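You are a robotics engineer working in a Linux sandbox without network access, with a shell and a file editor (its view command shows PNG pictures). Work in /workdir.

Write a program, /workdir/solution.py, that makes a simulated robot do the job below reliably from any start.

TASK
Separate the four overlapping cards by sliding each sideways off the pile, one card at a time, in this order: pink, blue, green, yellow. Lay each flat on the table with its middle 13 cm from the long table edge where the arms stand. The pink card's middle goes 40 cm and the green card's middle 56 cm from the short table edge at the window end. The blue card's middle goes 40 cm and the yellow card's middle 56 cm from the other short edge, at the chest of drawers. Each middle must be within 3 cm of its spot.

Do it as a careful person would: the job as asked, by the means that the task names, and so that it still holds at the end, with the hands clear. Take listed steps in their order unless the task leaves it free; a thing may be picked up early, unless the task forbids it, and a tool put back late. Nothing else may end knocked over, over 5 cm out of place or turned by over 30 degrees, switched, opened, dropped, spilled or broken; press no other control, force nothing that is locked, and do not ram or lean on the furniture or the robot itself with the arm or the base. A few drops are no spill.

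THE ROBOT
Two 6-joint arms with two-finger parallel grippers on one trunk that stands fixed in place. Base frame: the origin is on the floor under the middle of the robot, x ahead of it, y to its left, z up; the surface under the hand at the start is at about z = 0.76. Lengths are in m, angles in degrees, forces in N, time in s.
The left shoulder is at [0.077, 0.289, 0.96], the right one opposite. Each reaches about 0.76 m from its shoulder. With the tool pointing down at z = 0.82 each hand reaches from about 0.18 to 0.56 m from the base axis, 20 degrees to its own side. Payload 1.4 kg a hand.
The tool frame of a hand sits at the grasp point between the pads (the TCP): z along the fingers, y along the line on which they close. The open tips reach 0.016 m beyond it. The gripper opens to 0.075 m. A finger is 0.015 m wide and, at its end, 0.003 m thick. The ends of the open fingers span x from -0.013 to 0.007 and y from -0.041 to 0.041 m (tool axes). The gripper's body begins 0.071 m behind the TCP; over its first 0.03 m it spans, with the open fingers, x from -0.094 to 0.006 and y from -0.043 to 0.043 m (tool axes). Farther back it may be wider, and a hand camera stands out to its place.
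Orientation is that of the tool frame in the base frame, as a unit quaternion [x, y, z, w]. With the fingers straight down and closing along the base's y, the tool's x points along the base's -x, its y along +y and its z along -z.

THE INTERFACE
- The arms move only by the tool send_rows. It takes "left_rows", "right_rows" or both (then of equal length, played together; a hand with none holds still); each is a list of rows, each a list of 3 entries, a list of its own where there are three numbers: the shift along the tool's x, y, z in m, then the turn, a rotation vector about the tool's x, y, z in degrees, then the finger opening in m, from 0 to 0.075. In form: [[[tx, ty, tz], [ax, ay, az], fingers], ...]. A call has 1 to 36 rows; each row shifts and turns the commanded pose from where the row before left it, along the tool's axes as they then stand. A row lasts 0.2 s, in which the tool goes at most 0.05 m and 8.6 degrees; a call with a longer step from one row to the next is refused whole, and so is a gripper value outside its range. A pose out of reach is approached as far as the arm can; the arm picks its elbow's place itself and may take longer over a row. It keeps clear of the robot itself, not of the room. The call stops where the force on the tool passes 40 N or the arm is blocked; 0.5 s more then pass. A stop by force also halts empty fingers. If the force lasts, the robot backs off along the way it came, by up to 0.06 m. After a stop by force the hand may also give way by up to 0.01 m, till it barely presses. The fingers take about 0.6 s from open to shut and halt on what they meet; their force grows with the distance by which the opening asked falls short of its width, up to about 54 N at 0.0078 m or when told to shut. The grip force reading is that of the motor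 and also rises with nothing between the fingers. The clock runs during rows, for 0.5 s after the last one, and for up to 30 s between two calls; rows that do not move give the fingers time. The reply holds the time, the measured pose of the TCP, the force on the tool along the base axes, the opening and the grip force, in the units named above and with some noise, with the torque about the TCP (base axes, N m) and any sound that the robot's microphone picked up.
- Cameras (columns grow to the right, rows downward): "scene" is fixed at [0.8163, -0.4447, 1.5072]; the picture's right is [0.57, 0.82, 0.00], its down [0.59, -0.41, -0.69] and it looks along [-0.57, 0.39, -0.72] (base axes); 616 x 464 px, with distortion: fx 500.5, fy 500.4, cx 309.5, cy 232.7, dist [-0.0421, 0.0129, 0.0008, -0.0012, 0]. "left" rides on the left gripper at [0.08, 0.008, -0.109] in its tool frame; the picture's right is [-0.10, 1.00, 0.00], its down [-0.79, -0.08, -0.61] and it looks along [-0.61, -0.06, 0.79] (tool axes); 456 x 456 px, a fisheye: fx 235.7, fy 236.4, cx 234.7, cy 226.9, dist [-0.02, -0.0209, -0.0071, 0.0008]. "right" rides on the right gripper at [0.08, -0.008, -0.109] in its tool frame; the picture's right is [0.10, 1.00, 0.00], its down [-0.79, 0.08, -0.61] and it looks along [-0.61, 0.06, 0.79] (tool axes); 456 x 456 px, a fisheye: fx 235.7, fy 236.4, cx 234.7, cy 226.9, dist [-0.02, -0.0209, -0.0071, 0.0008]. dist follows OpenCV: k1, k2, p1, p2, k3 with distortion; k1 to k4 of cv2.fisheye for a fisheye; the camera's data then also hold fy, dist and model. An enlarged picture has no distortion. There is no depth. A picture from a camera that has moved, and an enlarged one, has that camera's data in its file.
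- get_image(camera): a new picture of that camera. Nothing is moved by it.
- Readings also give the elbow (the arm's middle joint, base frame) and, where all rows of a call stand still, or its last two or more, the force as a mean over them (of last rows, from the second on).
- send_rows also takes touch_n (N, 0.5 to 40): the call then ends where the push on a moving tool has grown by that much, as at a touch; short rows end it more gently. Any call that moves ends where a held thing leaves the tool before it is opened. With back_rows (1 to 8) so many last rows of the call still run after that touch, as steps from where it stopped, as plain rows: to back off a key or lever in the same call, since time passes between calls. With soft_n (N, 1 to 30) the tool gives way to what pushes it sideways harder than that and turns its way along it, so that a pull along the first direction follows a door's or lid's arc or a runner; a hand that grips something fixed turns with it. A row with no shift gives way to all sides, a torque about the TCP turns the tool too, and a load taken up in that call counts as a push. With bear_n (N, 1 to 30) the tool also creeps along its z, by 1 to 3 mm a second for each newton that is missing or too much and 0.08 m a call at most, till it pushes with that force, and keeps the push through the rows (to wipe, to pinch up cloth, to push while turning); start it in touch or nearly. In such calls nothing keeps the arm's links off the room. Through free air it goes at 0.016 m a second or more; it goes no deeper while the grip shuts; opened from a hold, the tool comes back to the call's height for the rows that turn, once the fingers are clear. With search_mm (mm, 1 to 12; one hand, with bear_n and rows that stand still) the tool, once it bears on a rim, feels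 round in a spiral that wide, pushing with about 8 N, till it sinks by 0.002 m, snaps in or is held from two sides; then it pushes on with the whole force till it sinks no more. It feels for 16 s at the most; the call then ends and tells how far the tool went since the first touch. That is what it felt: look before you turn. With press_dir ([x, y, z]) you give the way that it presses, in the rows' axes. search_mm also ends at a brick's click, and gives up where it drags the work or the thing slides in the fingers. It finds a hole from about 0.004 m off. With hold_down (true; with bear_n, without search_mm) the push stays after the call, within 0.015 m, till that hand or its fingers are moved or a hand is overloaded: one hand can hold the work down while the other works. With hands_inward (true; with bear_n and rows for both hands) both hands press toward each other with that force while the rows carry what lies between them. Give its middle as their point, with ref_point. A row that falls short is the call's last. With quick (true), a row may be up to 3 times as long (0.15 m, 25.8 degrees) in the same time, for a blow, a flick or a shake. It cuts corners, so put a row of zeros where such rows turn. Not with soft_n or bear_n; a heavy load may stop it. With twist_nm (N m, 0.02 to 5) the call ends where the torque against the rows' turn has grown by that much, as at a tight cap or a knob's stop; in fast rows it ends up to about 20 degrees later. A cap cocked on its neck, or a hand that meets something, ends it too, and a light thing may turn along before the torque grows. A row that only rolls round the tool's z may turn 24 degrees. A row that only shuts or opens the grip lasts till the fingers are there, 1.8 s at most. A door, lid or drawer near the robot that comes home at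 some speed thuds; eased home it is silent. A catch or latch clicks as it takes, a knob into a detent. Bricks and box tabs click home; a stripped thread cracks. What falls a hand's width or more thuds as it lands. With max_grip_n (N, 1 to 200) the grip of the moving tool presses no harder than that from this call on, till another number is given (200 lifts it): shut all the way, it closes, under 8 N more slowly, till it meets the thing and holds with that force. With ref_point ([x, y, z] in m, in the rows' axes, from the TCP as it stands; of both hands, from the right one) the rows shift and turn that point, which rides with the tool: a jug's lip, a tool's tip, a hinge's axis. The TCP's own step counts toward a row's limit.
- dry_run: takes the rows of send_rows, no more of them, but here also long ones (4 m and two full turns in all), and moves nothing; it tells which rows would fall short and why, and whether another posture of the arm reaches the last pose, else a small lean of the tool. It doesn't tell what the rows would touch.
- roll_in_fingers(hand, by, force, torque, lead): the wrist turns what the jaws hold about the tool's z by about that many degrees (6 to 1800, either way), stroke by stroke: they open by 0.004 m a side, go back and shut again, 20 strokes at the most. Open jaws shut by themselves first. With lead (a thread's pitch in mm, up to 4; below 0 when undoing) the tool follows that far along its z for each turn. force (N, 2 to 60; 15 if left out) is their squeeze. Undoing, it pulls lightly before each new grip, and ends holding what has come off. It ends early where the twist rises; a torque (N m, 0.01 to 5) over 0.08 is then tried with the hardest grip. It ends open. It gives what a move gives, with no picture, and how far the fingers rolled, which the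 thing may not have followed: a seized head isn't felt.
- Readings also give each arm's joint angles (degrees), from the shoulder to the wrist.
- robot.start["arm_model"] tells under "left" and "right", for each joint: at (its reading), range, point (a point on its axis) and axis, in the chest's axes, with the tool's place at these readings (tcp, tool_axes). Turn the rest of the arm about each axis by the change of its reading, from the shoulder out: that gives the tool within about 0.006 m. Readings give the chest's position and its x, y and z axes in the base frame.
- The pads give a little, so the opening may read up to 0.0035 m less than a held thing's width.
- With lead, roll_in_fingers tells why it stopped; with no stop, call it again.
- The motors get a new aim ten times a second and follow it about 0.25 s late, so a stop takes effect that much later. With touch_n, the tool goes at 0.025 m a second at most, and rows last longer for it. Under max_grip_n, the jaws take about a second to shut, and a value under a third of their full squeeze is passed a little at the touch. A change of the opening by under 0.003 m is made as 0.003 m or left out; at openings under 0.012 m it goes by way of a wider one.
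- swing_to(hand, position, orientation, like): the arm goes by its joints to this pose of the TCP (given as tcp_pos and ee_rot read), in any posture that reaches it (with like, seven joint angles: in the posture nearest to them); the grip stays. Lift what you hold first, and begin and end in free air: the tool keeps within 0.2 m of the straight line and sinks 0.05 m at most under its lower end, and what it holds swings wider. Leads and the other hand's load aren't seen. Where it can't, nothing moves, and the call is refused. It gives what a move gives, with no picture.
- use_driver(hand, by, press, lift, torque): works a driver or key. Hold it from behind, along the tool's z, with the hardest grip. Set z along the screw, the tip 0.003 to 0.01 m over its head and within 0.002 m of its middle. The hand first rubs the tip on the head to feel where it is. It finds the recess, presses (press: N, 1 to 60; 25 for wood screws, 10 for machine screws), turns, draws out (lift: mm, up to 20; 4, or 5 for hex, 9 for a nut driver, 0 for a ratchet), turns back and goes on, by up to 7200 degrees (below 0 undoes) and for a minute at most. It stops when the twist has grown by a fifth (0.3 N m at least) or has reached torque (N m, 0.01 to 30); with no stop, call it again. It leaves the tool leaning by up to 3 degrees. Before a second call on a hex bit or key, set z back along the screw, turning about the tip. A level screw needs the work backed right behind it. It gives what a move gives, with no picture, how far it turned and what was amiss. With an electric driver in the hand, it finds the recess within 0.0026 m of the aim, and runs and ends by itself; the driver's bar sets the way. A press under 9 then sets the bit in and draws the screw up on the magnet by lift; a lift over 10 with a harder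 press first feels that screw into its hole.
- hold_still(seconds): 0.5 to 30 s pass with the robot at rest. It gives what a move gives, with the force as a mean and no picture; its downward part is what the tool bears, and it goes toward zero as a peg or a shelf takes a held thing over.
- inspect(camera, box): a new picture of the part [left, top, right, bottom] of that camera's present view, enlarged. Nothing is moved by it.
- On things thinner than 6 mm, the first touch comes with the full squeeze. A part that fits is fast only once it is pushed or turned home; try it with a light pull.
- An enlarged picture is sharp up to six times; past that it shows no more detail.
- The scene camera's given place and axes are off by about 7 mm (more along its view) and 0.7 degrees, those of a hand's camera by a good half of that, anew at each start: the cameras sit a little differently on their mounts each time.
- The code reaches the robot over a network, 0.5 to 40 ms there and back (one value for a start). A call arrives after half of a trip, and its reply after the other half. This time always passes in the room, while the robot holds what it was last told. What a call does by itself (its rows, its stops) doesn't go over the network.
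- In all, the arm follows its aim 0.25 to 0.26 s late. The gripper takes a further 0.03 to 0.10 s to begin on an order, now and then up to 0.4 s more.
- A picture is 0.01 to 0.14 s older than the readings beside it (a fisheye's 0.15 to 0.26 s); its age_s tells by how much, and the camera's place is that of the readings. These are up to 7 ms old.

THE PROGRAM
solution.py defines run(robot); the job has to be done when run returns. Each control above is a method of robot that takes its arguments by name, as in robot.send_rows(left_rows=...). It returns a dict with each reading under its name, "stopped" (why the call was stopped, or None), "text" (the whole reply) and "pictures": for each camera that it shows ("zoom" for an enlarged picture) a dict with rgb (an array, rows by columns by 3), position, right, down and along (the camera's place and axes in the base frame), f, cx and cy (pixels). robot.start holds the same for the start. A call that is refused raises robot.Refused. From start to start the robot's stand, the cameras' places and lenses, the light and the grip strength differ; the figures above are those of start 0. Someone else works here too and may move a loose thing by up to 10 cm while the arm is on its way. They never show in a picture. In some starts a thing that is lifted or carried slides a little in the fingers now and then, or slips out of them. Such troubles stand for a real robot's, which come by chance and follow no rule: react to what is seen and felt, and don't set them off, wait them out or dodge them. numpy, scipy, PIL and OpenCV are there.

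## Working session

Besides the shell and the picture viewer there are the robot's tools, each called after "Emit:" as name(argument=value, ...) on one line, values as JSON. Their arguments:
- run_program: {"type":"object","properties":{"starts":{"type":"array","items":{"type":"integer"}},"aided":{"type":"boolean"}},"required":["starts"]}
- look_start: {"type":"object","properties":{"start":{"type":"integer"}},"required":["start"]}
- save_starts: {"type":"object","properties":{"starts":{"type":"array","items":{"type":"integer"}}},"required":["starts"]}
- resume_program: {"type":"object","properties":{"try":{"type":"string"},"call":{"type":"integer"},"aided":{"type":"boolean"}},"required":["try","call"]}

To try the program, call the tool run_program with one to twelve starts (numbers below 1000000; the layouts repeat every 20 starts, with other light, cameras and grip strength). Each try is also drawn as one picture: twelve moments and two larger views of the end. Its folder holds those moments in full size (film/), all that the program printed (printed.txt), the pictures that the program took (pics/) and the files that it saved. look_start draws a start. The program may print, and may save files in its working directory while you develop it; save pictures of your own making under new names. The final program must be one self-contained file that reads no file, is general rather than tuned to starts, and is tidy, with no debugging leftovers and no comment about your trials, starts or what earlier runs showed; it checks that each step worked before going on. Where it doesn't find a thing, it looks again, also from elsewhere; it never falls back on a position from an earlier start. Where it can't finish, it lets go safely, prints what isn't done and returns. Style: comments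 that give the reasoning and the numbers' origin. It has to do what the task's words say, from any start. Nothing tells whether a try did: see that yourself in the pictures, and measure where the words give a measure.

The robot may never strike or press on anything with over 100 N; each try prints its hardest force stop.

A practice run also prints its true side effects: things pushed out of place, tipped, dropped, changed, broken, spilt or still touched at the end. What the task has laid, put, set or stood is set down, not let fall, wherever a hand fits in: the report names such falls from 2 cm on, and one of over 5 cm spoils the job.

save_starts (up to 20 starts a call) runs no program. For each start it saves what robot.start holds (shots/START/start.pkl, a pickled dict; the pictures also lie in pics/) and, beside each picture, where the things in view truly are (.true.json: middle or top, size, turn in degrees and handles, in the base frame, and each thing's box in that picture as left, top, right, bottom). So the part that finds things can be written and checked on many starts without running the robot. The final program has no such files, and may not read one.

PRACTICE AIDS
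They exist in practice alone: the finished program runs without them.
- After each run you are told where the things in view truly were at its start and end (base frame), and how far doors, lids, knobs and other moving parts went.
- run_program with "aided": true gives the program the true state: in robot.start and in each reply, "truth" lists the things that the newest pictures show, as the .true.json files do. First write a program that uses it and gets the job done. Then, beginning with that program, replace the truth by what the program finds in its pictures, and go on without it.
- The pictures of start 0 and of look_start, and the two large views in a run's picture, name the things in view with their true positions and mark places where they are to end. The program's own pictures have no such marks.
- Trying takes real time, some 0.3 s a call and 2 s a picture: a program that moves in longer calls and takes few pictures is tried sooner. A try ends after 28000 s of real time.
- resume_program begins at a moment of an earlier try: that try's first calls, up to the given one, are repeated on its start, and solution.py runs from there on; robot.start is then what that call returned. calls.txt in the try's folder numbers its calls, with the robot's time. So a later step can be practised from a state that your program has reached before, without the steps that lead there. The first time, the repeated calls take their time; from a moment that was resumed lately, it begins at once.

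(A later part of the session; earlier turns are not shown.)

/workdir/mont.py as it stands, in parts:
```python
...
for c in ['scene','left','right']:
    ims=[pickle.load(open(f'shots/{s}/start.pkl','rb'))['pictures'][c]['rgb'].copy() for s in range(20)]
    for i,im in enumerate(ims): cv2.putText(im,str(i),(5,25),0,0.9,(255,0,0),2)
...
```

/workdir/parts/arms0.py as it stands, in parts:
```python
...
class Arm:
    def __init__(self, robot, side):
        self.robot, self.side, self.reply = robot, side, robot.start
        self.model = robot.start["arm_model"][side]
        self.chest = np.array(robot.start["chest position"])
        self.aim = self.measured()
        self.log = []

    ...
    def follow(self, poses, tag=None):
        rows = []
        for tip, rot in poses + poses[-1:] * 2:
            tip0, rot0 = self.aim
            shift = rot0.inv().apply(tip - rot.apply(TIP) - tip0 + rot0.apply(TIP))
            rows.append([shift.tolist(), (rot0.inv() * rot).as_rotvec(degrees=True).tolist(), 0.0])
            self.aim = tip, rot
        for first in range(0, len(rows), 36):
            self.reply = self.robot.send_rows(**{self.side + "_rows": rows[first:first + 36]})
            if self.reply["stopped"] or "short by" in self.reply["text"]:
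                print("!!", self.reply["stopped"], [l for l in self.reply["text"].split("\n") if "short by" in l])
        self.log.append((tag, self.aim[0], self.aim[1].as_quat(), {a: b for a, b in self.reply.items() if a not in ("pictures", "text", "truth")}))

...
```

Emit:
run_program(starts=[7,8], aided=true)

```text
start 7: the program ran to its end; ended at 137 s after 61 calls; force stops 0; side effects: none; picture: runs/008_start7/film.png
truly, at the start (base frame, m): blank card middle [0.49, 0.08, 0.76], turned -90.0 degrees; front table strip top [0.495, -0.05, 0.76], turned -90.0 degrees; blank card middle [0.49, -0.175, 0.761], turned -90.0 degrees; blank card middle [0.51, -0.005, 0.761], turned -90.0 degrees; blank card middle [0.51, -0.09, 0.761], turned -90.0 degrees
truly, at the end (base frame, m): blank card middle [0.511, 0.175, 0.76], turned -93.0 degrees; front table strip top [0.495, -0.05, 0.76], turned -90.0 degrees; blank card middle [0.49, -0.175, 0.761], turned -90.0 degrees; blank card middle [0.51, -0.005, 0.76], turned -90.0 degrees; blank card middle [0.51, -0.09, 0.761], turned -90.0 degrees; label strip middle [0.642, -0.487, 0.76], its own corners [[0.645, -0.451, 0.761], [0.63, -0.522, 0.761], [0.639, -0.524, 0.761], [0.654, -0.452, 0.761]], 100% lying open; blending brush middle [0.816, 0.226, 0.772], turned -11.0 degrees; label strip middle [0.674, -0.502, 0.761], its own corners [[0.665, -0.468, 0.762], [0.674, -0.537, 0.762], [0.683, -0.536, 0.762], [0.674, -0.467, 0.762]], 100% lying open; blending brush middle [0.828, 0.269, 0.772], turned 8.0 degrees; first lower clip tongue middle [0.854, 0.084, 0.776], turned to -0.0 degrees (shut 0.0, open 28.0); blending brush middle [0.824, 0.305, 0.772], turned -1.0 degrees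; label strip middle [0.702, -0.491, 0.761], its own corners [[0.703, -0.456, 0.762], [0.692, -0.525, 0.763], [0.701, -0.526, 0.763], [0.712, -0.457, 0.762]], 100% lying open; blending brush middle [0.821, 0.342, 0.772], turned -1.0 degrees; blank card middle [0.75, 0.465, 0.76], turned -86.0 degrees; label strip middle [0.73, -0.513, 0.76], its own corners [[0.716, -0.478, 0.761], [0.735, -0.551, 0.761], [0.743, -0.548, 0.761], [0.725, -0.476, 0.761]], 100% lying open; adhesive clip middle [0.707, -0.618, 0.765], turned -78.0 degrees
truly, parts that move: first lower clip tongue turns from 0 (shut) to 28 (open) degrees: -0 at the start, -0 to -0 on the way, -0 at the end
] card [8 0 1] after [8 0 1]
[-10 -10] t0 [-8 -3  0] 10.4 tiperr [6 0 2] [ 1.1 -1.6 -0.3] [4.1, 2.8, 4.7] card [-4 -8 -1] after [-5 -9 -1]
[   0 -120] t0 [-8 -3  0] 10.5 tiperr [ 5 -2  2] [ 1.1 -0.9 -0.1] [-3.4, 4.2, 6.5] card [   7 -119   -1] after [   7 -119   -1]
[-30   0] t0 [-8 -1  1] 11.6 tiperr [15 -5  2] [ 0.1 -3.5 -0.1] [5.6, -1.2, 5.2] card [-15  -3   0] after [-19  -2   0]
[30  0] t0 [-8 -1  1] 11.9 tiperr [-4  0  1] [0.6 0.8 0. ] [-8.2, 0.1, 7.4] card [27 -2  0] after [27 -2  0]

start 8: the program ran to its end; ended at 132 s after 61 calls; force stops 0; side effects: none; picture: runs/008_start8/film.png
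truly, at the start (base frame, m): blank card middle [0.39, 0.08, 0.76], turned -90.0 degrees; front table strip top [0.395, -0.05, 0.76], turned -90.0 degrees; blank card middle [0.39, -0.175, 0.761], turned -90.0 degrees; blank card middle [0.41, -0.005, 0.761], turned -90.0 degrees; blank card middle [0.41, -0.09, 0.761], turned -90.0 degrees
truly, at the end (base frame, m): blank card middle [0.398, 0.182, 0.76], turned -94.0 degrees; front table strip top [0.395, -0.05, 0.76], turned -90.0 degrees; blank card middle [0.39, -0.175, 0.761], turned -90.0 degrees; blank card middle [0.41, -0.005, 0.76], turned -90.0 degrees; blank card middle [0.41, -0.09, 0.761], turned -90.0 degrees; label strip middle [0.542, -0.487, 0.76], its own corners [[0.545, -0.45, 0.761], [0.53, -0.522, 0.761], [0.539, -0.524, 0.761], [0.554, -0.452, 0.761]], 100% lying open; label strip middle [0.574, -0.502, 0.761], its own corners [[0.565, -0.468, 0.762], [0.574, -0.537, 0.762], [0.583, -0.536, 0.762], [0.574, -0.467, 0.762]], 100% lying open; label strip middle [0.602, -0.491, 0.761], its own corners [[0.603, -0.456, 0.762], [0.592, -0.525, 0.763], [0.601, -0.526, 0.763], [0.612, -0.457, 0.762]], 100% lying open; label strip middle [0.63, -0.513, 0.76], its own corners [[0.616, -0.478, 0.761], [0.635, -0.551, 0.761], [0.643, -0.548, 0.761], [0.625, -0.476, 0.761]], 100% lying open; label strip middle [0.662, -0.506, 0.761], its own corners [[0.641, -0.475, 0.761], [0.675, -0.542, 0.761], [0.683, -0.537, 0.761], [0.649, -0.471, 0.761]], 100% lying open; adhesive clip middle [0.607, -0.618, 0.765], turned -78.0 degrees; blending brush middle [0.672, -0.379, 0.772], turned 4.0 degrees; adhesive clip middle [0.581, -0.648, 0.765], turned -10.0 degrees; blending brush middle [0.716, 0.226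, 0.772], turned -11.0 degrees; blending brush middle [0.679, -0.353, 0.772], turned 5.0 degrees; blending brush middle [0.676, -0.323, 0.772], turned 1.0 degrees
 0] after [ 3 -1  0]
[-10 -10] t0 [-9 -2  0] 11.9 tiperr [7 2 1] [ 1.1 -1.6 -0.3] [4.0, 3.3, 7.0] card [-3 -6  0] after [-2 -7  0]
[   0 -120] t0 [-10  -2   0] 12.6 tiperr [5 0 2] [ 0.6 -0.8 -0.5] [-1.9, 4.1, 7.7] card [   5 -118   -2] after [   5 -118   -2]
[-30   0] t0 [-10   2   0] 13.2 tiperr [16 -4  2] [-0.7 -3.7 -0.4] [4.1, 0.4, 7.1] card [-14  -3   0] after [-18  -2   0]
[30  0] t0 [-9  1  0] 12.3 tiperr [-13   0   0] [ 0.2  3.6 -0.3] [-6.2, 0.5, 8.7] card [19 -2  0] after [19 -2  0]
```

```bash
cd /workdir; for d in $(ls -d runs/*|tail -2); do echo $d; cut -c1-200 $d/printed.txt | sed 's/  */ /g' | grep -v '^ *$' | head -20; done
```

```text
runs/008_start7
[ 0 80] t0 [-7 6 2] 9.4 tiperr [2 0 1] [-0.4 -0.6 0.1] [3.2, -4.1, 5.4] card [ 0 77 0] after [ 0 78 0]
[ 0 170] t0 [-9 4 1] 9.6 tiperr [2 3 0] [ 0.7 -0.2 0.4] [-4.1, -2.8, 5.0] card [ 0 169 -1] after [ 0 169 -1]
[-30 0] t0 [-9 0 0] 10.1 tiperr [11 1 2] [ 0.5 -2.6 0.1] [4.7, -0.2, 4.5] card [-19 0 0] after [-24 0 0]
[30 0] t0 [-10 -1 0] 10.9 tiperr [-3 -1 1] [ 0.2 1.2 -0.1] [-7.2, 0.2, 5.8] card [28 -1 0] after [28 -1 0]
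[ 0 -30] t0 [-9 -1 0] 10.0 tiperr [1 2 2] [ 1.2 -0.2 -0.1] [3.1, 2.6, 5.3] card [ 1 -26 -1] after [ 1 -26 -1]
[ 0 12] t0 [-8 -2 0] 10.1 tiperr [ 1 -4 1] [-0.2 0.9 0.2] [-0.9, -2.7, 6.2] card [0 7 1] after [1 7 0]
[-12 0] t0 [-9 0 0] 9.5 tiperr [12 0 2] [ 0.7 -2.6 0.1] [6.0, 0.7, 5.9] card [0 0 0] after [-3 0 0]
[12 0] t0 [-7 -2 0] 10.0 tiperr [-4 0 1] [ 0.5 1.4 -0.1] [-6.8, 0.5, 5.3] card [8 0 1] after [8 0 1]
[-10 -10] t0 [-8 -3 0] 10.4 tiperr [6 0 2] [ 1.1 -1.6 -0.3] [4.1, 2.8, 4.7] card [-4 -8 -1] after [-5 -9 -1]
[ 0 -120] t0 [-8 -3 0] 10.5 tiperr [ 5 -2 2] [ 1.1 -0.9 -0.1] [-3.4, 4.2, 6.5] card [ 7 -119 -1] after [ 7 -119 -1]
[-30 0] t0 [-8 -1 1] 11.6 tiperr [15 -5 2] [ 0.1 -3.5 -0.1] [5.6, -1.2, 5.2] card [-15 -3 0] after [-19 -2 0]
[30 0] t0 [-8 -1 1] 11.9 tiperr [-4 0 1] [0.6 0.8 0. ] [-8.2, 0.1, 7.4] card [27 -2 0] after [27 -2 0]
runs/008_start8
[ 0 80] t0 [-9 5 2] 11.2 tiperr [ 1 -1 0] [-0.6 -0.5 0.2] [1.8, -2.9, 4.1] card [ 0 77 -1] after [ 0 78 -1]
[ 0 170] t0 [-12 5 1] 12.3 tiperr [1 1 0] [-0.4 0.2 0.3] [-3.1, -2.8, 6.2] card [ 2 167 0] after [ 2 167 0]
[-30 0] t0 [-10 -1 0] 12.2 tiperr [14 2 1] [ 0.1 -3.2 0.3] [5.1, 0.4, 7.2] card [-15 0 -1] after [-19 0 -1]
[30 0] t0 [-11 -1 0] 13.2 tiperr [-15 -1 0] [-0.4 3.5 0. ] [-5.4, -0.4, 8.0] card [17 0 0] after [17 0 0]
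[ 0 -30] t0 [-11 0 0] 14.1 tiperr [1 8 1] [ 1.7 -0.1 -0.3] [-0.3, 4.9, 7.7] card [ 1 -21 0] after [ 1 -23 0]
[ 0 12] t0 [-9 -1 0] 12.3 tiperr [ 0 -1 1] [-0.6 0.9 -0.1] [0.1, -2.8, 7.5] card [0 9 0] after [ 0 10 0]
[-12 0] t0 [-9 -1 0] 12.4 tiperr [11 2 1] [ 0.1 -2.6 -0.1] [5.7, -0.4, 5.5] card [0 0 0] after [0 0 0]
[12 0] t0 [-10 -3 -1] 12.8 tiperr [-9 -1 1] [-0.1 2.5 -0.2] [-6.1, 1.1, 8.2] card [ 3 -1 0] after [ 3 -1 0]
[-10 -10] t0 [-9 -2 0] 11.9 tiperr [7 2 1] [ 1.1 -1.6 -0.3] [4.0, 3.3, 7.0] card [-3 -6 0] after [-2 -7 0]
[ 0 -120] t0 [-10 -2 0] 12.6 tiperr [5 0 2] [ 0.6 -0.8 -0.5] [-1.9, 4.1, 7.7] card [ 5 -118 -2] after [ 5 -118 -2]
[-30 0] t0 [-10 2 0] 13.2 tiperr [16 -4 2] [-0.7 -3.7 -0.4] [4.1, 0.4, 7.1] card [-14 -3 0] after [-18 -2 0]
[30 0] t0 [-9 1 0] 12.3 tiperr [-13 0 0] [ 0.2 3.6 -0.3] [-6.2, 0.5, 8.7] card [19 -2 0] after [19 -2 0]
```

```bash
cd /workdir; cat > vis0.py <<'E'
import pickle,json,glob,numpy as np,cv2
from scipy.ndimage import map_coordinates
def rays(pic,px):
    K=np.array([[pic['f'],0,pic['cx']],[0,pic.get('fy',pic['f']),pic['cy']],[0,0,1]])
    px=np.asarray(px,float).reshape(-1,1,2)
    und=cv2.fisheye.undistortPoints if pic.get('model')=='fisheye' else cv2.undistortPoints
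    xy=und(px,K,np.asarray(pic['dist'],float)).reshape(-1,2)
    return np.c_[xy,np.ones(len(xy))]@np.array([pic['right'],pic['down'],pic['along']])
def plane(pic,px):
    r=rays(pic,px); return pic['position'][:2]+r[:,:2]*((0.76-pic['position'][2])/np.minimum(r[:,2],-1e-3))[:,None]
def edgels(rgb):
    im=cv2.GaussianBlur(np.log(rgb.astype(np.float32)+10),(0,0),1.1)
    gy,gx=np.gradient(im,axis=(0,1))
    xx,yy,xy=(gx*gx).sum(2),(gy*gy).sum(2),(gx*gy).sum(2)
    mag=np.sqrt(xx+yy)
    ang=0.5*np.arctan2(cv2.GaussianBlur(2*xy,(0,0),2),cv2.GaussianBlur(xx-yy,(0,0),2))
    r,c=np.nonzero(mag>0.015); p=np.c_[c,r].astype(float); n=np.c_[np.cos(ang[r,c]),np.sin(ang[r,c])]
    s=lambda a,q:map_coordinates(a,q.T[::-1],order=1,mode='nearest')
    m,a,b=mag[r,c],s(mag,p-n),s(mag,p+n); k=(m>a)&(m>=b)
    p=p[k]+n[k]*(0.5*(a-b)[k]/(a+b-2*m)[k])[:,None]; n=n[k]
    A,B=[np.stack([s(im[...,i],p+d*n) for i in range(3)],1) for d in (-3.5,3.5)]
    f=(A.sum(1)>B.sum(1))[:,None]
    return p,np.where(f,-n,n),np.where(f,B,A),np.where(f,A,B),m[k]
if __name__=='__main__':
    items=[]
    for s in range(20):
        d=pickle.load(open(f'shots/{s}/start.pkl','rb')); t=[t for t in json.load(open(f'shots/{s}/pics/000_scene.true.json'))['things'] if 'strip' in t['name'] and 'table' in t['name']][0]['top']
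        for c in d['pictures']: items.append((d['pictures'][c],t[0],t[1]))
    can=np.full((600,1800,3),255,np.uint8)
    for k in range(3):
        for g in np.arange(-1,1.01,.1):
            sc=(350,350,800)[k]
            if abs(g*sc)<300:
                col=(0,0,0) if abs(g)<1e-6 else (225,225,225)
                cv2.line(can,(int(600*k+300+g*sc),0),(int(600*k+300+g*sc),600),col); cv2.line(can,(600*k,int(300-g*sc)),(600*k+600,int(300-g*sc)),col)
    for pic,x,y in items:
        p,n,A,B,m=edgels(pic['rgb']); w=plane(pic,p)
        k=(abs(w[:,0]-x-0.005)<0.105)&(abs(w[:,1]-y)<0.22)&(A.mean(1)>B.mean(1)-0.5)
        gx,gy=np.meshgrid(np.arange(0,pic['rgb'].shape[1],4),np.arange(0,pic['rgb'].shape[0],4)); g=np.c_[gx.ravel(),gy.ravel()]; gw=plane(pic,g)
        px=pic['rgb'][g[:,1],g[:,0]][(abs(gw[:,0]-x)<0.11)&(abs(gw[:,1]-y)<0.7)]; px=px[px.mean(1)>np.median(px.mean(1))]
        white=np.log(np.median(px,0)+10.)
        for a,b in zip(A[k],B[k]):
            d=a-b; col=(np.exp(a)-10); col=np.clip(150+(col-col.mean())*3,0,255).astype(int).tolist(); o=b-white
            cv2.circle(can,(int(1500+800*(o[0]-o[1])),int(300-800*(o[2]-o[1]))),0,col)
            if np.hypot(o[0]-o[1],(o[2]-o[1])*.7)<0.06:
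                cv2.circle(can,(int(300+350*(d[0]-d[1])),int(300-350*(d[2]-d[1]))),0,col)
                cv2.circle(can,(int(900+350*(d[0]-d[1])),int(300-350*d.mean())),0,col)
    cv2.imwrite('v/a.png',can[...,::-1])
E
python3 vis0.py
```

```text
(no output)
```

View /workdir/v/a.png

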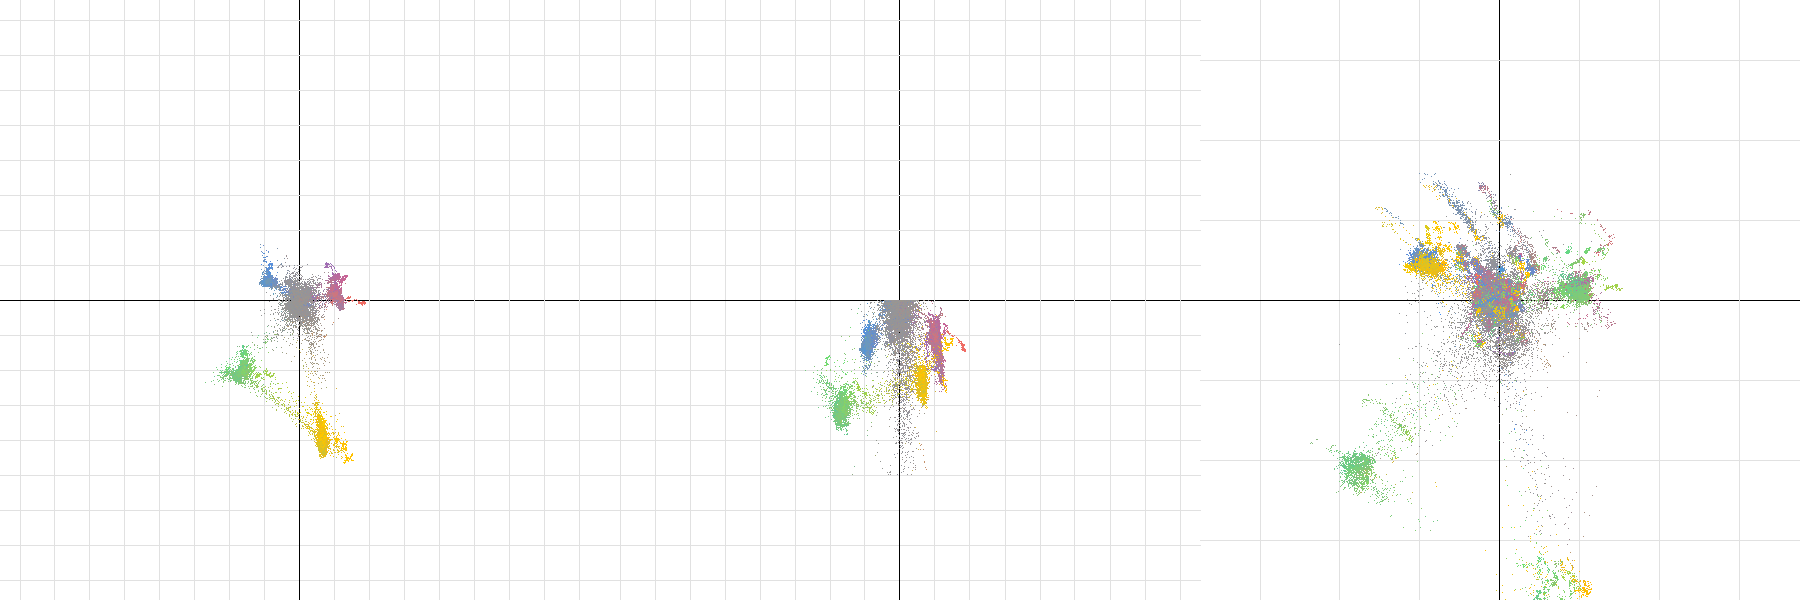

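```bash
cd /workdir; cat > parts/p1_head.py <<'E'
"""Separate four overlapping cards by sliding them, one at a time, to measured spots on the table.

A card is dragged under the shut fingertips of the hand on its side, in a few strokes. While it still
overlaps a neighbour, the other hand holds that neighbour down. Before and after every stroke the table's
edges and the cards are measured in the pictures, so slips and moved cards are put right.
Lengths are in m, forces in N, places in the base frame. A card's pose is (x, y, angle of its long side).
"""
import cv2
import numpy as np
from scipy.ndimage import map_coordinates
from scipy.optimize import least_squares
from scipy.spatial.transform import Rotation as Rot

# ---------------------------------------------------------------- the job

# In the task's order: the card, its end of the table and its distance from that end. The window is at the
# robot's left (+y), the chest of drawers at its right; each card is moved by the hand at its own end.
SPOTS = {"pink": ("left", 0.40), "blue": ("right", 0.40), "green": ("left", 0.56), "yellow": ("right", 0.56)}
FROM_LONG_EDGE = 0.13
TOLERANCE = 0.03

SIGN = {"left": 1.0, "right": -1.0}
OTHER = {"left": "right", "right": "left"}
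TABLE_Z = 0.76  # as given; the fingertips feel the exact height
HALF_CARD = np.array([0.148, 0.105]) / 2  # the cards are A6
UP = np.array([0.0, 0.0, 1.0])


class Failure(Exception):
    """The job can't be carried on."""


def axes_of(angle):
    """The columns are the x and y axes of something that is turned by this angle on the table."""
    return np.array([[np.cos(angle), -np.sin(angle)], [np.sin(angle), np.cos(angle)]])


def depth_in(card, points):
    """How far the points lie inside the card's outline (below 0: outside)."""
    return (HALF_CARD - np.abs((points - card[:2]) @ axes_of(card[2]))).min(axis=-1)

E
cat > parts/p2_vision.py <<'E'

# ---------------------------------------------------------------- seeing

# Light, shade and colour cast multiply both sides of an edge alike, so the step in log colour across it
# tells what meets there. These are the steps from the white table to each card, as measured in the
# pictures: (red - green, blue - green, brightness).
CARD_STEPS = {"pink": (0.10, 0.02, -0.11), "blue": (-0.09, 0.06, -0.11),
              "green": (-0.165, -0.21, -0.31), "yellow": (0.065, -0.39, -0.24)}
TO_TINTS = np.array([[1, -1, 0], [0, -1, 1], [1 / 3, 1 / 3, 1 / 3]]).T

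# How far a camera may be from its given place (3 x m) and axes (3 x rad), from the interface's figures.
SCENE_SLACK = np.r_[[0.008] * 3, [np.radians(0.7)] * 3]
HAND_SLACK = np.r_[[0.008] * 3, [np.radians(3.0)] * 3]


def edge_points(rgb):
    """Sub-pixel edge points, their directions from dark to bright, and the tints of the dark and the bright side."""
    image = cv2.GaussianBlur(np.log(rgb.astype(np.float32) + 10), (0, 0), 1.1)
    dy, dx = np.gradient(image, axis=(0, 1))
    xx, yy, xy = (dx * dx).sum(2), (dy * dy).sum(2), (dx * dy).sum(2)
    slope = np.sqrt(xx + yy)
    angle = 0.5 * np.arctan2(cv2.GaussianBlur(2 * xy, (0, 0), 2), cv2.GaussianBlur(xx - yy, (0, 0), 2))
    rows, columns = np.nonzero(slope > 0.018)  # a third of the faintest card's slope
    pixels = np.c_[columns, rows].astype(float)
    across = np.c_[np.cos(angle[rows, columns]), np.sin(angle[rows, columns])]

    def sample(plane, offset):
        return map_coordinates(plane, (pixels + offset * across).T[::-1], order=1, mode="nearest")

    before, here, after = (sample(slope, offset) for offset in (-1, 0, 1))
    ridge = (here > before) & (here >= after)
    peak = 0.5 * (before - after)[ridge] / (before + after - 2 * here)[ridge]
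    pixels, across = pixels[ridge] + peak[:, None] * across[ridge], across[ridge]
    # 3.5 px is outside the blur of an edge. Tints are relative to the table, the largest bright thing in view.
    tints = image @ TO_TINTS
    tints -= np.median(tints[tints[..., 2] >= np.percentile(tints[..., 2], 75)], axis=0)
    one, two = (np.stack([sample(tints[..., i], offset) for i in range(3)], 1) for offset in (-3.5, 3.5))
    flip = one[:, 2:] > two[:, 2:]
    return pixels, np.where(flip, -across, across), np.where(flip, two, one), np.where(flip, one, two)


def name_edges(dark, bright):
    """For each edge point, the card that meets the bare table there, else ""."""
    step = dark - bright
    names, costs = [""], [np.full(len(step), 9.0)]  # no card fits within 3 sigma
    for name, own in CARD_STEPS.items():
        # Where two cards meet, the edge may belong to either: such points are recognised, and left out.
        for beside in [(0, 0, 0)] + [other for other in CARD_STEPS.values() if other != own]:
            wanted = np.subtract(own, beside)
            spread = np.array([0.015, 0.02, 0.04]) + 0.06 * np.linalg.norm(wanted)
            # A camera's contrast and saturation scale the step; sun and shade tint the table a little.
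            gain = ((step / spread) @ (wanted / spread) / np.sum((wanted / spread) ** 2)).clip(0.75, 1.5)
            cost = (((step - gain[:, None] * wanted) / spread) ** 2).sum(1)
            cost += np.minimum((((bright[:, :2] - beside[:2]) / 0.05) ** 2).sum(1), 3)
            names.append("" if any(beside) else name)
            costs.append(np.where(bright[:, 2] > -0.8, cost, np.inf))  # darker than the table in shade
    return np.array(names)[np.argmin(costs, axis=0)]


def rays_of(picture, pixels):
    """The directions in which these pixels look, by the camera's given axes."""
    lens = np.array([[picture["f"], 0, picture["cx"]], [0, picture["fy"], picture["cy"]], [0, 0, 1]])
    undistort = cv2.fisheye.undistortPoints if picture["model"] == "fisheye" else cv2.undistortPoints
    flat = undistort(pixels.reshape(-1, 1, 2), lens, np.array(picture["dist"], float)).reshape(-1, 2)
    return np.c_[flat, np.ones(len(flat))] @ np.array([picture["right"], picture["down"], picture["along"]])


def longest_line(points, normals, usable, facing):
    """The straight edge with the most usable points whose bright side faces that angle, give or take 12 degrees.

    Returns its points (a mask), its normal and its offset along that."""
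    best = (0, np.array([1.0, 0.0]), np.inf)
    for angle in facing + np.radians(np.arange(-12, 12.1, 0.5)):
        normal = axes_of(angle)[:, 0]
        offsets = np.sort(points[usable & (normals @ normal > 0.97)] @ normal)
        counts = np.searchsorted(offsets, offsets + 0.008) - np.arange(len(offsets))
        if len(offsets) and counts.max() > best[0]:
            best = (counts.max(), normal, np.median(offsets[counts.argmax():][:counts.max()]))
    _, normal, offset = best
    return usable & (normals @ normal > 0.97) & (np.abs(points @ normal - offset) < 0.005), normal, offset


class View:
    """The edge points of one picture, named after what they outline, and a correction of its camera's pose."""

    def __init__(self, camera, picture, correction):
        self.slack = SCENE_SLACK if camera == "scene" else HAND_SLACK
        self.position = np.array(picture["position"])
        self.correction = correction
        pixels, across, dark, bright = edge_points(picture["rgb"])
        along = across @ [[0, 1], [-1, 0]]
        self.rays = np.stack([rays_of(picture, pixels + offset) for offset in (0, along, across)])
        self.names = name_edges(dark, bright).astype(object)
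        points, normals, _ = self.on_table(correction)
        # Only what lies before the robot and not far beyond its reach; the fisheye's rim is at 63 degrees.
        sight = self.rays[0] / np.linalg.norm(self.rays[0], axis=1, keepdims=True)
        usable = (sight @ picture["along"] > np.cos(np.radians(61))) & (sight[:, 2] < -0.3)
        usable &= (points[:, 0] > 0.12) & (points[:, 0] < 0.8)
        self.names[~usable] = ""
        # Beyond the table's rim it is clearly darker, and within it white.
        rim = (np.linalg.norm(dark - bright, axis=1) > 0.15) & (bright[:, 2] > -0.6) & (bright[:, 1] > -0.09)
        self.name_table_edges(camera, points, normals, usable & rim)
        self.keep(self.names != "")

    def keep(self, mask):
        self.rays, self.names = self.rays[:, mask], self.names[mask]

    def on_table(self, correction):
        """The edge points on the table's plane, their normals (dark to bright) and the length of a pixel there."""
        eye = self.position + correction[:3]
        rays = self.rays @ Rot.from_rotvec(correction[3:]).as_matrix().T
        points, along, across = eye[:2] + rays[..., :2] * (TABLE_Z - eye[2]) / np.minimum(rays[..., 2:], -1e-3)
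        normals = (along - points) @ [[0, 1], [-1, 0]]
        normals /= np.linalg.norm(normals, axis=1, keepdims=True) + 1e-12
        pixel = ((across - points) * normals).sum(1)
        return points, normals * np.sign(pixel)[:, None], np.abs(pixel)

    def name_table_edges(self, camera, points, normals, rim):
        """Names the points of the long edge "long", and those of a hand's own short edge after that hand."""
        long_edge, normal, offset = longest_line(points, normals, rim, 0.0)
        if long_edge.sum() < 80:
            return
        inward = points @ normal - offset
        self.names[(inward < 0.01) | (inward > 0.36)] = ""  # cards that count lie on the near part of the top
        self.names[long_edge] = "long"
        if camera == "scene":
            return
        # Shadows and furniture have straight edges too: the short edge is the one at which the long edge ends.
        rim = rim & (inward > 0.005) & (inward < 0.45)
        for _ in range(5):
            short_edge, normal, offset = longest_line(points, normals, rim, -SIGN[camera] * np.pi / 2)
            before_it = points[long_edge] @ normal - offset
            ends_there = (before_it < -0.02).sum() < 6 <= (np.abs(before_it) < 0.06).sum()
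            if ends_there and (inward[short_edge] < 0.2).sum() >= 20:
                self.names[short_edge] = camera
                return
            rim = rim & ~short_edge


def off_outline(card, points, normals):
    """How far each edge point lies outside the card's side that faces its way, and whether any side does."""
    local, facing = (points - card[:2]) @ axes_of(card[2]), normals @ axes_of(card[2])
    side = np.where(np.abs(facing) >= np.abs(facing[:, ::-1]), np.sign(facing), 0)
    return (local * side).sum(1) - np.abs(side) @ HALF_CARD, (facing * side).sum(1) > 0.94


def find_card(points, normals, lengths, margin):
    """The pose of the card that explains most of these points of its outline, or None if too little of it shows."""
    if len(points) < 30:
        return None
    best, best_score = None, 0
    for seed in np.linspace(0, len(points) - 1, 60).astype(int):
        # The seed lies on a short or a long side, anywhere along it; its like-facing neighbours give the angle.
        alike = (normals @ normals[seed] > 0.94) & (np.linalg.norm(points - points[seed], axis=1) < 0.05)
        angle = np.arctan2(*normals[alike].sum(0)[::-1])
        for axis in (0, 1):
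            axes = axes_of(angle - axis * np.pi / 2)
            middles = np.zeros((50, 2))
            middles[:, axis] = -HALF_CARD[axis]
            middles[:, 1 - axis] = np.linspace(-1, 1, 50) * HALF_CARD[1 - axis]
            local = (points - points[seed]) @ axes - middles[:, None]
            depth = (HALF_CARD - np.abs(local)).min(2)
            on_side = (np.abs(np.abs(local) - HALF_CARD) < margin) & (normals @ axes * np.sign(local) > 0.94)
            on_side &= (depth > -margin)[..., None]
            # The bare table can't show inside a card: this settles where a partly covered one lies.
            scores = on_side.any(2).sum(1) - (depth > 1.5 * margin).sum(1)
            i = scores.argmax()
            seen = lengths @ on_side[i]
            if scores[i] > best_score and seen.min() > 0.012 and seen.sum() > 0.12:
                best, best_score = np.r_[points[seed] + axes @ middles[i], angle - axis * np.pi / 2], scores[i]
    return best


def off_table_edge(table, name, points):
    """How far the points lie from that edge. A table is (angle, offset of the long, the left and the right edge)."""
    axis, offset = {"long": (0, table[1]), "left": (1, table[2]), "right": (1, table[3])}[name]
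    return points @ axes_of(table[0])[:, axis] - offset


def adjust(views, table, table_slack, cards, gate):
    """Fits the cameras, the table and the cards together to all edge points within the gate of an outline.

    The cameras' given poses alone would be centimetres off on the table. Tied together by what they all see,
    by the table's right angles and by the cards' size, they measure to a few millimetres."""
    groups = []
    for view in views:
        points, normals, _ = view.on_table(view.correction)
        group = {name: view.names == name for name in ("long", *SIGN)}
        for name, card in cards.items():
            off, faces = off_outline(card, points, normals)
            group[name] = (view.names == name) & faces & (np.abs(off) < gate) & (depth_in(card, points) > -gate)
        groups.append({name: mask for name, mask in group.items() if mask.any()})

    def unpack(values):
        poses, corrections = np.split(values[4:], [3 * len(cards)])
        return values[:4], dict(zip(cards, poses.reshape(-1, 3))), corrections.reshape(-1, 6)

    def misfit(values):
        new_table, new_cards, corrections = unpack(values)
        parts = [(new_table - table) / table_slack]
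        for view, group, correction in zip(views, groups, corrections):
            parts.append(correction / view.slack)
            points, normals, pixel = view.on_table(correction)
            for name, mask in group.items():
                off = (off_outline(new_cards[name], points[mask], normals[mask])[0] if name in cards
                       else off_table_edge(new_table, name, points[mask])) / pixel[mask]
                parts.append(off / (1 + off ** 2) ** 0.25)  # in pixels; strays count by their root only
        return np.concatenate(parts)

    first = np.concatenate([table, *cards.values(), *(view.correction for view in views)])
    table, cards, corrections = unpack(least_squares(misfit, first, x_scale=0.01, ftol=1e-4, max_nfev=30).x)
    for view, correction in zip(views, corrections):
        view.correction = correction
    return table, cards


def measure(views, table, table_slack):
    """The table and the cards in these views. Finding and fitting take turns, as the views come to agree."""
    first_table = table
    for margin, gate in ((0.008, 0.06), (0.005, 0.012), (0.004, 0.005)):
        seen = [np.concatenate(part) for part in zip(*(view.on_table(view.correction) for view in views))]
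        names = np.concatenate([view.names for view in views])
        cards = {name: find_card(*(part[names == name] for part in seen), margin) for name in SPOTS}
        cards = {name: card for name, card in cards.items() if card is not None}
        table, cards = adjust(views, first_table, table_slack, cards, gate)
    return table, cards

E
cat > ev.py <<'E'
import sys,pickle,json,glob,time
exec(open('parts/p1_head.py').read()+open('parts/p2_vision.py').read())
np.set_printoptions(precision=1,suppress=True,linewidth=200)
COL={'pink':(255,0,255),'blue':(0,0,255),'green':(0,160,0),'yellow':(255,128,0),'long':(255,0,0),'left':(0,255,255),'right':(0,255,255)}
def project(pic,r):
    c=r@np.linalg.inv(np.array([pic['right'],pic['down'],pic['along']])); K=np.array([[pic['f'],0,pic['cx']],[0,pic['fy'],pic['cy']],[0,0,1]])
    f=cv2.fisheye.projectPoints if pic['model']=='fisheye' else cv2.projectPoints
    return f(c.reshape(-1,1,3),np.zeros(3),np.zeros(3),K,np.array(pic['dist'],float))[0].reshape(-1,2)
def draw(pics,views):
    out=[]
    for (c,pic),v in zip(pics.items(),views):
        im=pic['rgb'].copy()
        if len(v.names):
            for p,n in zip(project(pic,v.rays[0]).round().astype(int),v.names): cv2.circle(im,tuple(p.tolist()),0,COL[n])
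        out.append(np.pad(im,((0,464-im.shape[0]),(0,0),(0,0))))
    o=np.hstack(out); return np.pad(o,((0,0),(0,1528-o.shape[1]),(0,0)))
def shot(s):
    d=pickle.load(open(f'shots/{s}/start.pkl','rb')); t=[t for t in json.load(open(f'shots/{s}/pics/000_scene.true.json'))['things'] if t['name']=='front table strip'][0]['top']
    cards={n:np.array([t[0]+a,t[1]+b,0]) for n,a,b in(('pink',-.005,.13),('blue',-.005,-.125),('green',.015,.045),('yellow',.015,-.04))}
    return dict(tag='shot',pics={c:d['pictures'][c] for c in('scene','left','right')},cards=cards,edge=t[0]-.13,mid=t[1])
def relerr(e,table,cards):
    o={}
    for n,(s,d) in SPOTS.items():
        if n in cards:
            c=e['cards'][n]; o[n]=1000*np.array([off_table_edge(table,'long',cards[n][:2])-(c[0]-e['edge']),off_table_edge(table,s,cards[n][:2])-(c[1]-e['mid']-SIGN[s]*.78)])
    return o
I=lambda v:' '.join('%d'%round(x) for x in v)
if __name__=='__main__':
    ims=[]
    for f in sorted(glob.glob(sys.argv[1])):
        log=pickle.load(open(f,'rb')); looks=[e for e in log if e['tag']!='hover']
        for e in looks[:2]+looks[-1:]:
            t=time.process_time(); views=[View(c,p,np.zeros(6)) for c,p in e['pics'].items()]
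            table,cards=measure(views,np.array([0,.3,.8,-.8]),1.0)
            print(f[5:-8],e['tag'],'%.1fs'%(time.process_time()-t),'len',round(1000*(table[2]-table[3])),'rel',[I(v) for v in relerr(e,table,cards).values()],'abs',I(1000*(cards['pink']-e['cards']['pink'])[:2]),'|'.join(I(v.correction[:3]*1000)+str(np.degrees(v.correction[3:])) for v in views))
            if e['tag']=='first': ims.append(draw(e['pics'],views))
    cv2.imwrite('v/a.png',np.vstack(ims[-3:])[...,::-1])
E
python3 ev.py 'runs/007*/log.pkl'
```

```text
007_start1 first 4.7s len 1481 rel ['0 79', '0 1', '0 79', '0 1'] abs -6 -2 3 -6 -3[0.6 0.2 0.1]|-5 3 5[-1.5  2.3 -1.5]|1 3 -1[ 0.7  1.8 -0.5]
007_start1 look 5.3s len 1559 rel ['0 3', '-1 2', '-1 3', '-1 3'] abs -7 0 1 -5 -1[ 0.7 -0.   0.3]|-2 4 4[-2.6  2.3 -1.2]|1 1 0[-0.   1.7 -0.2]
007_start1 look 7.0s len 1481 rel ['0 81', '0 -1', '0 82', '0 0'] abs -7 2 1 -6 1[ 0.8 -0.1  0.3]|-3 5 6[-2.6  2.2 -1.3]|2 1 -2[0.1 1.7 0. ]
007_start2 first 4.6s len 1600 rel ['0 -24', '0 16', '0 -24', '0 18'] abs 1 -4 1 4 -4[ 0.1 -0.1 -0.2]|1 -1 -5[-1.2 -1.2 -0.7]|-1 -3 1[ 1.7 -0.5 -2. ]
007_start2 look 5.0s len 1589 rel ['0 -23', '-1 4', '-1 -23', '-1 5'] abs -2 -1 -5 2 -1[ 0.4 -0.5 -0. ]|0 4 -7[-1.5 -0.9 -0.5]|5 -6 2[ 2.   0.1 -1.4]
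007_start2 look 5.3s len 1600 rel ['0 -22', '-1 17', '-1 -23', '0 17'] abs -3 -2 -4 3 -2[ 0.3 -0.3 -0.1]|0 2 -4[-1.3 -0.8 -0.6]|4 -5 3[ 2.   0.1 -1.7]
007_start6 first 6.9s len 1528 rel ['-1 26', '-22 16', '-1 26', '-1 17'] abs 0 -3 -3 5 0[ 0.5  0.7 -0.5]|0 1 -2[-0.3 -1.  -3.8]|2 -6 0[-1.   2.3  1.5]
007_start6 look 7.7s len 1489 rel ['0 13', '-23 0', '-1 12', '0 4'] abs -2 -14 -3 -1 2[ 0.5  0.6 -0.1]|-1 -9 -4[-0.5 -1.  -3.5]|4 10 -7[0.1 1.9 2.1]
007_start6 look 8.1s len 1535 rel ['1 25', '-23 23', '-1 26', '-1 23'] abs 0 -4 -3 5 2[ 0.6  0.6 -0.4]|1 1 -2[-0.3 -1.1 -3.9]|2 -6 3[-1.6  1.9  1.7]
007_start7 first 5.6s len 1530 rel ['0 1', '-1 -29', '-1 1', '-1 -28'] abs 3 -4 -9 4 -10[0.4 0.3 0.2]|6 -8 0[0.6 2.5 2. ]|3 4 0[ 3.4  2.5 -1.1]
007_start7 look 5.5s len 1529 rel ['-1 3', '-1 -29', '-1 3', '-1 -28'] abs 5 -3 -11 3 -4[ 0.4 -0.1  0.2]|6 -6 -2[1.  2.2 2. ]|5 3 2[ 3.8  3.2 -0.8]
007_start7 look 7.5s len 1533 rel ['0 1', '-1 -29', '-1 1', '0 -28'] abs 5 -1 -10 2 -7[0.6 0.2 0.1]|4 -6 0[1.2 2.5 2. ]|6 4 4[ 3.4  2.6 -0.9]
```

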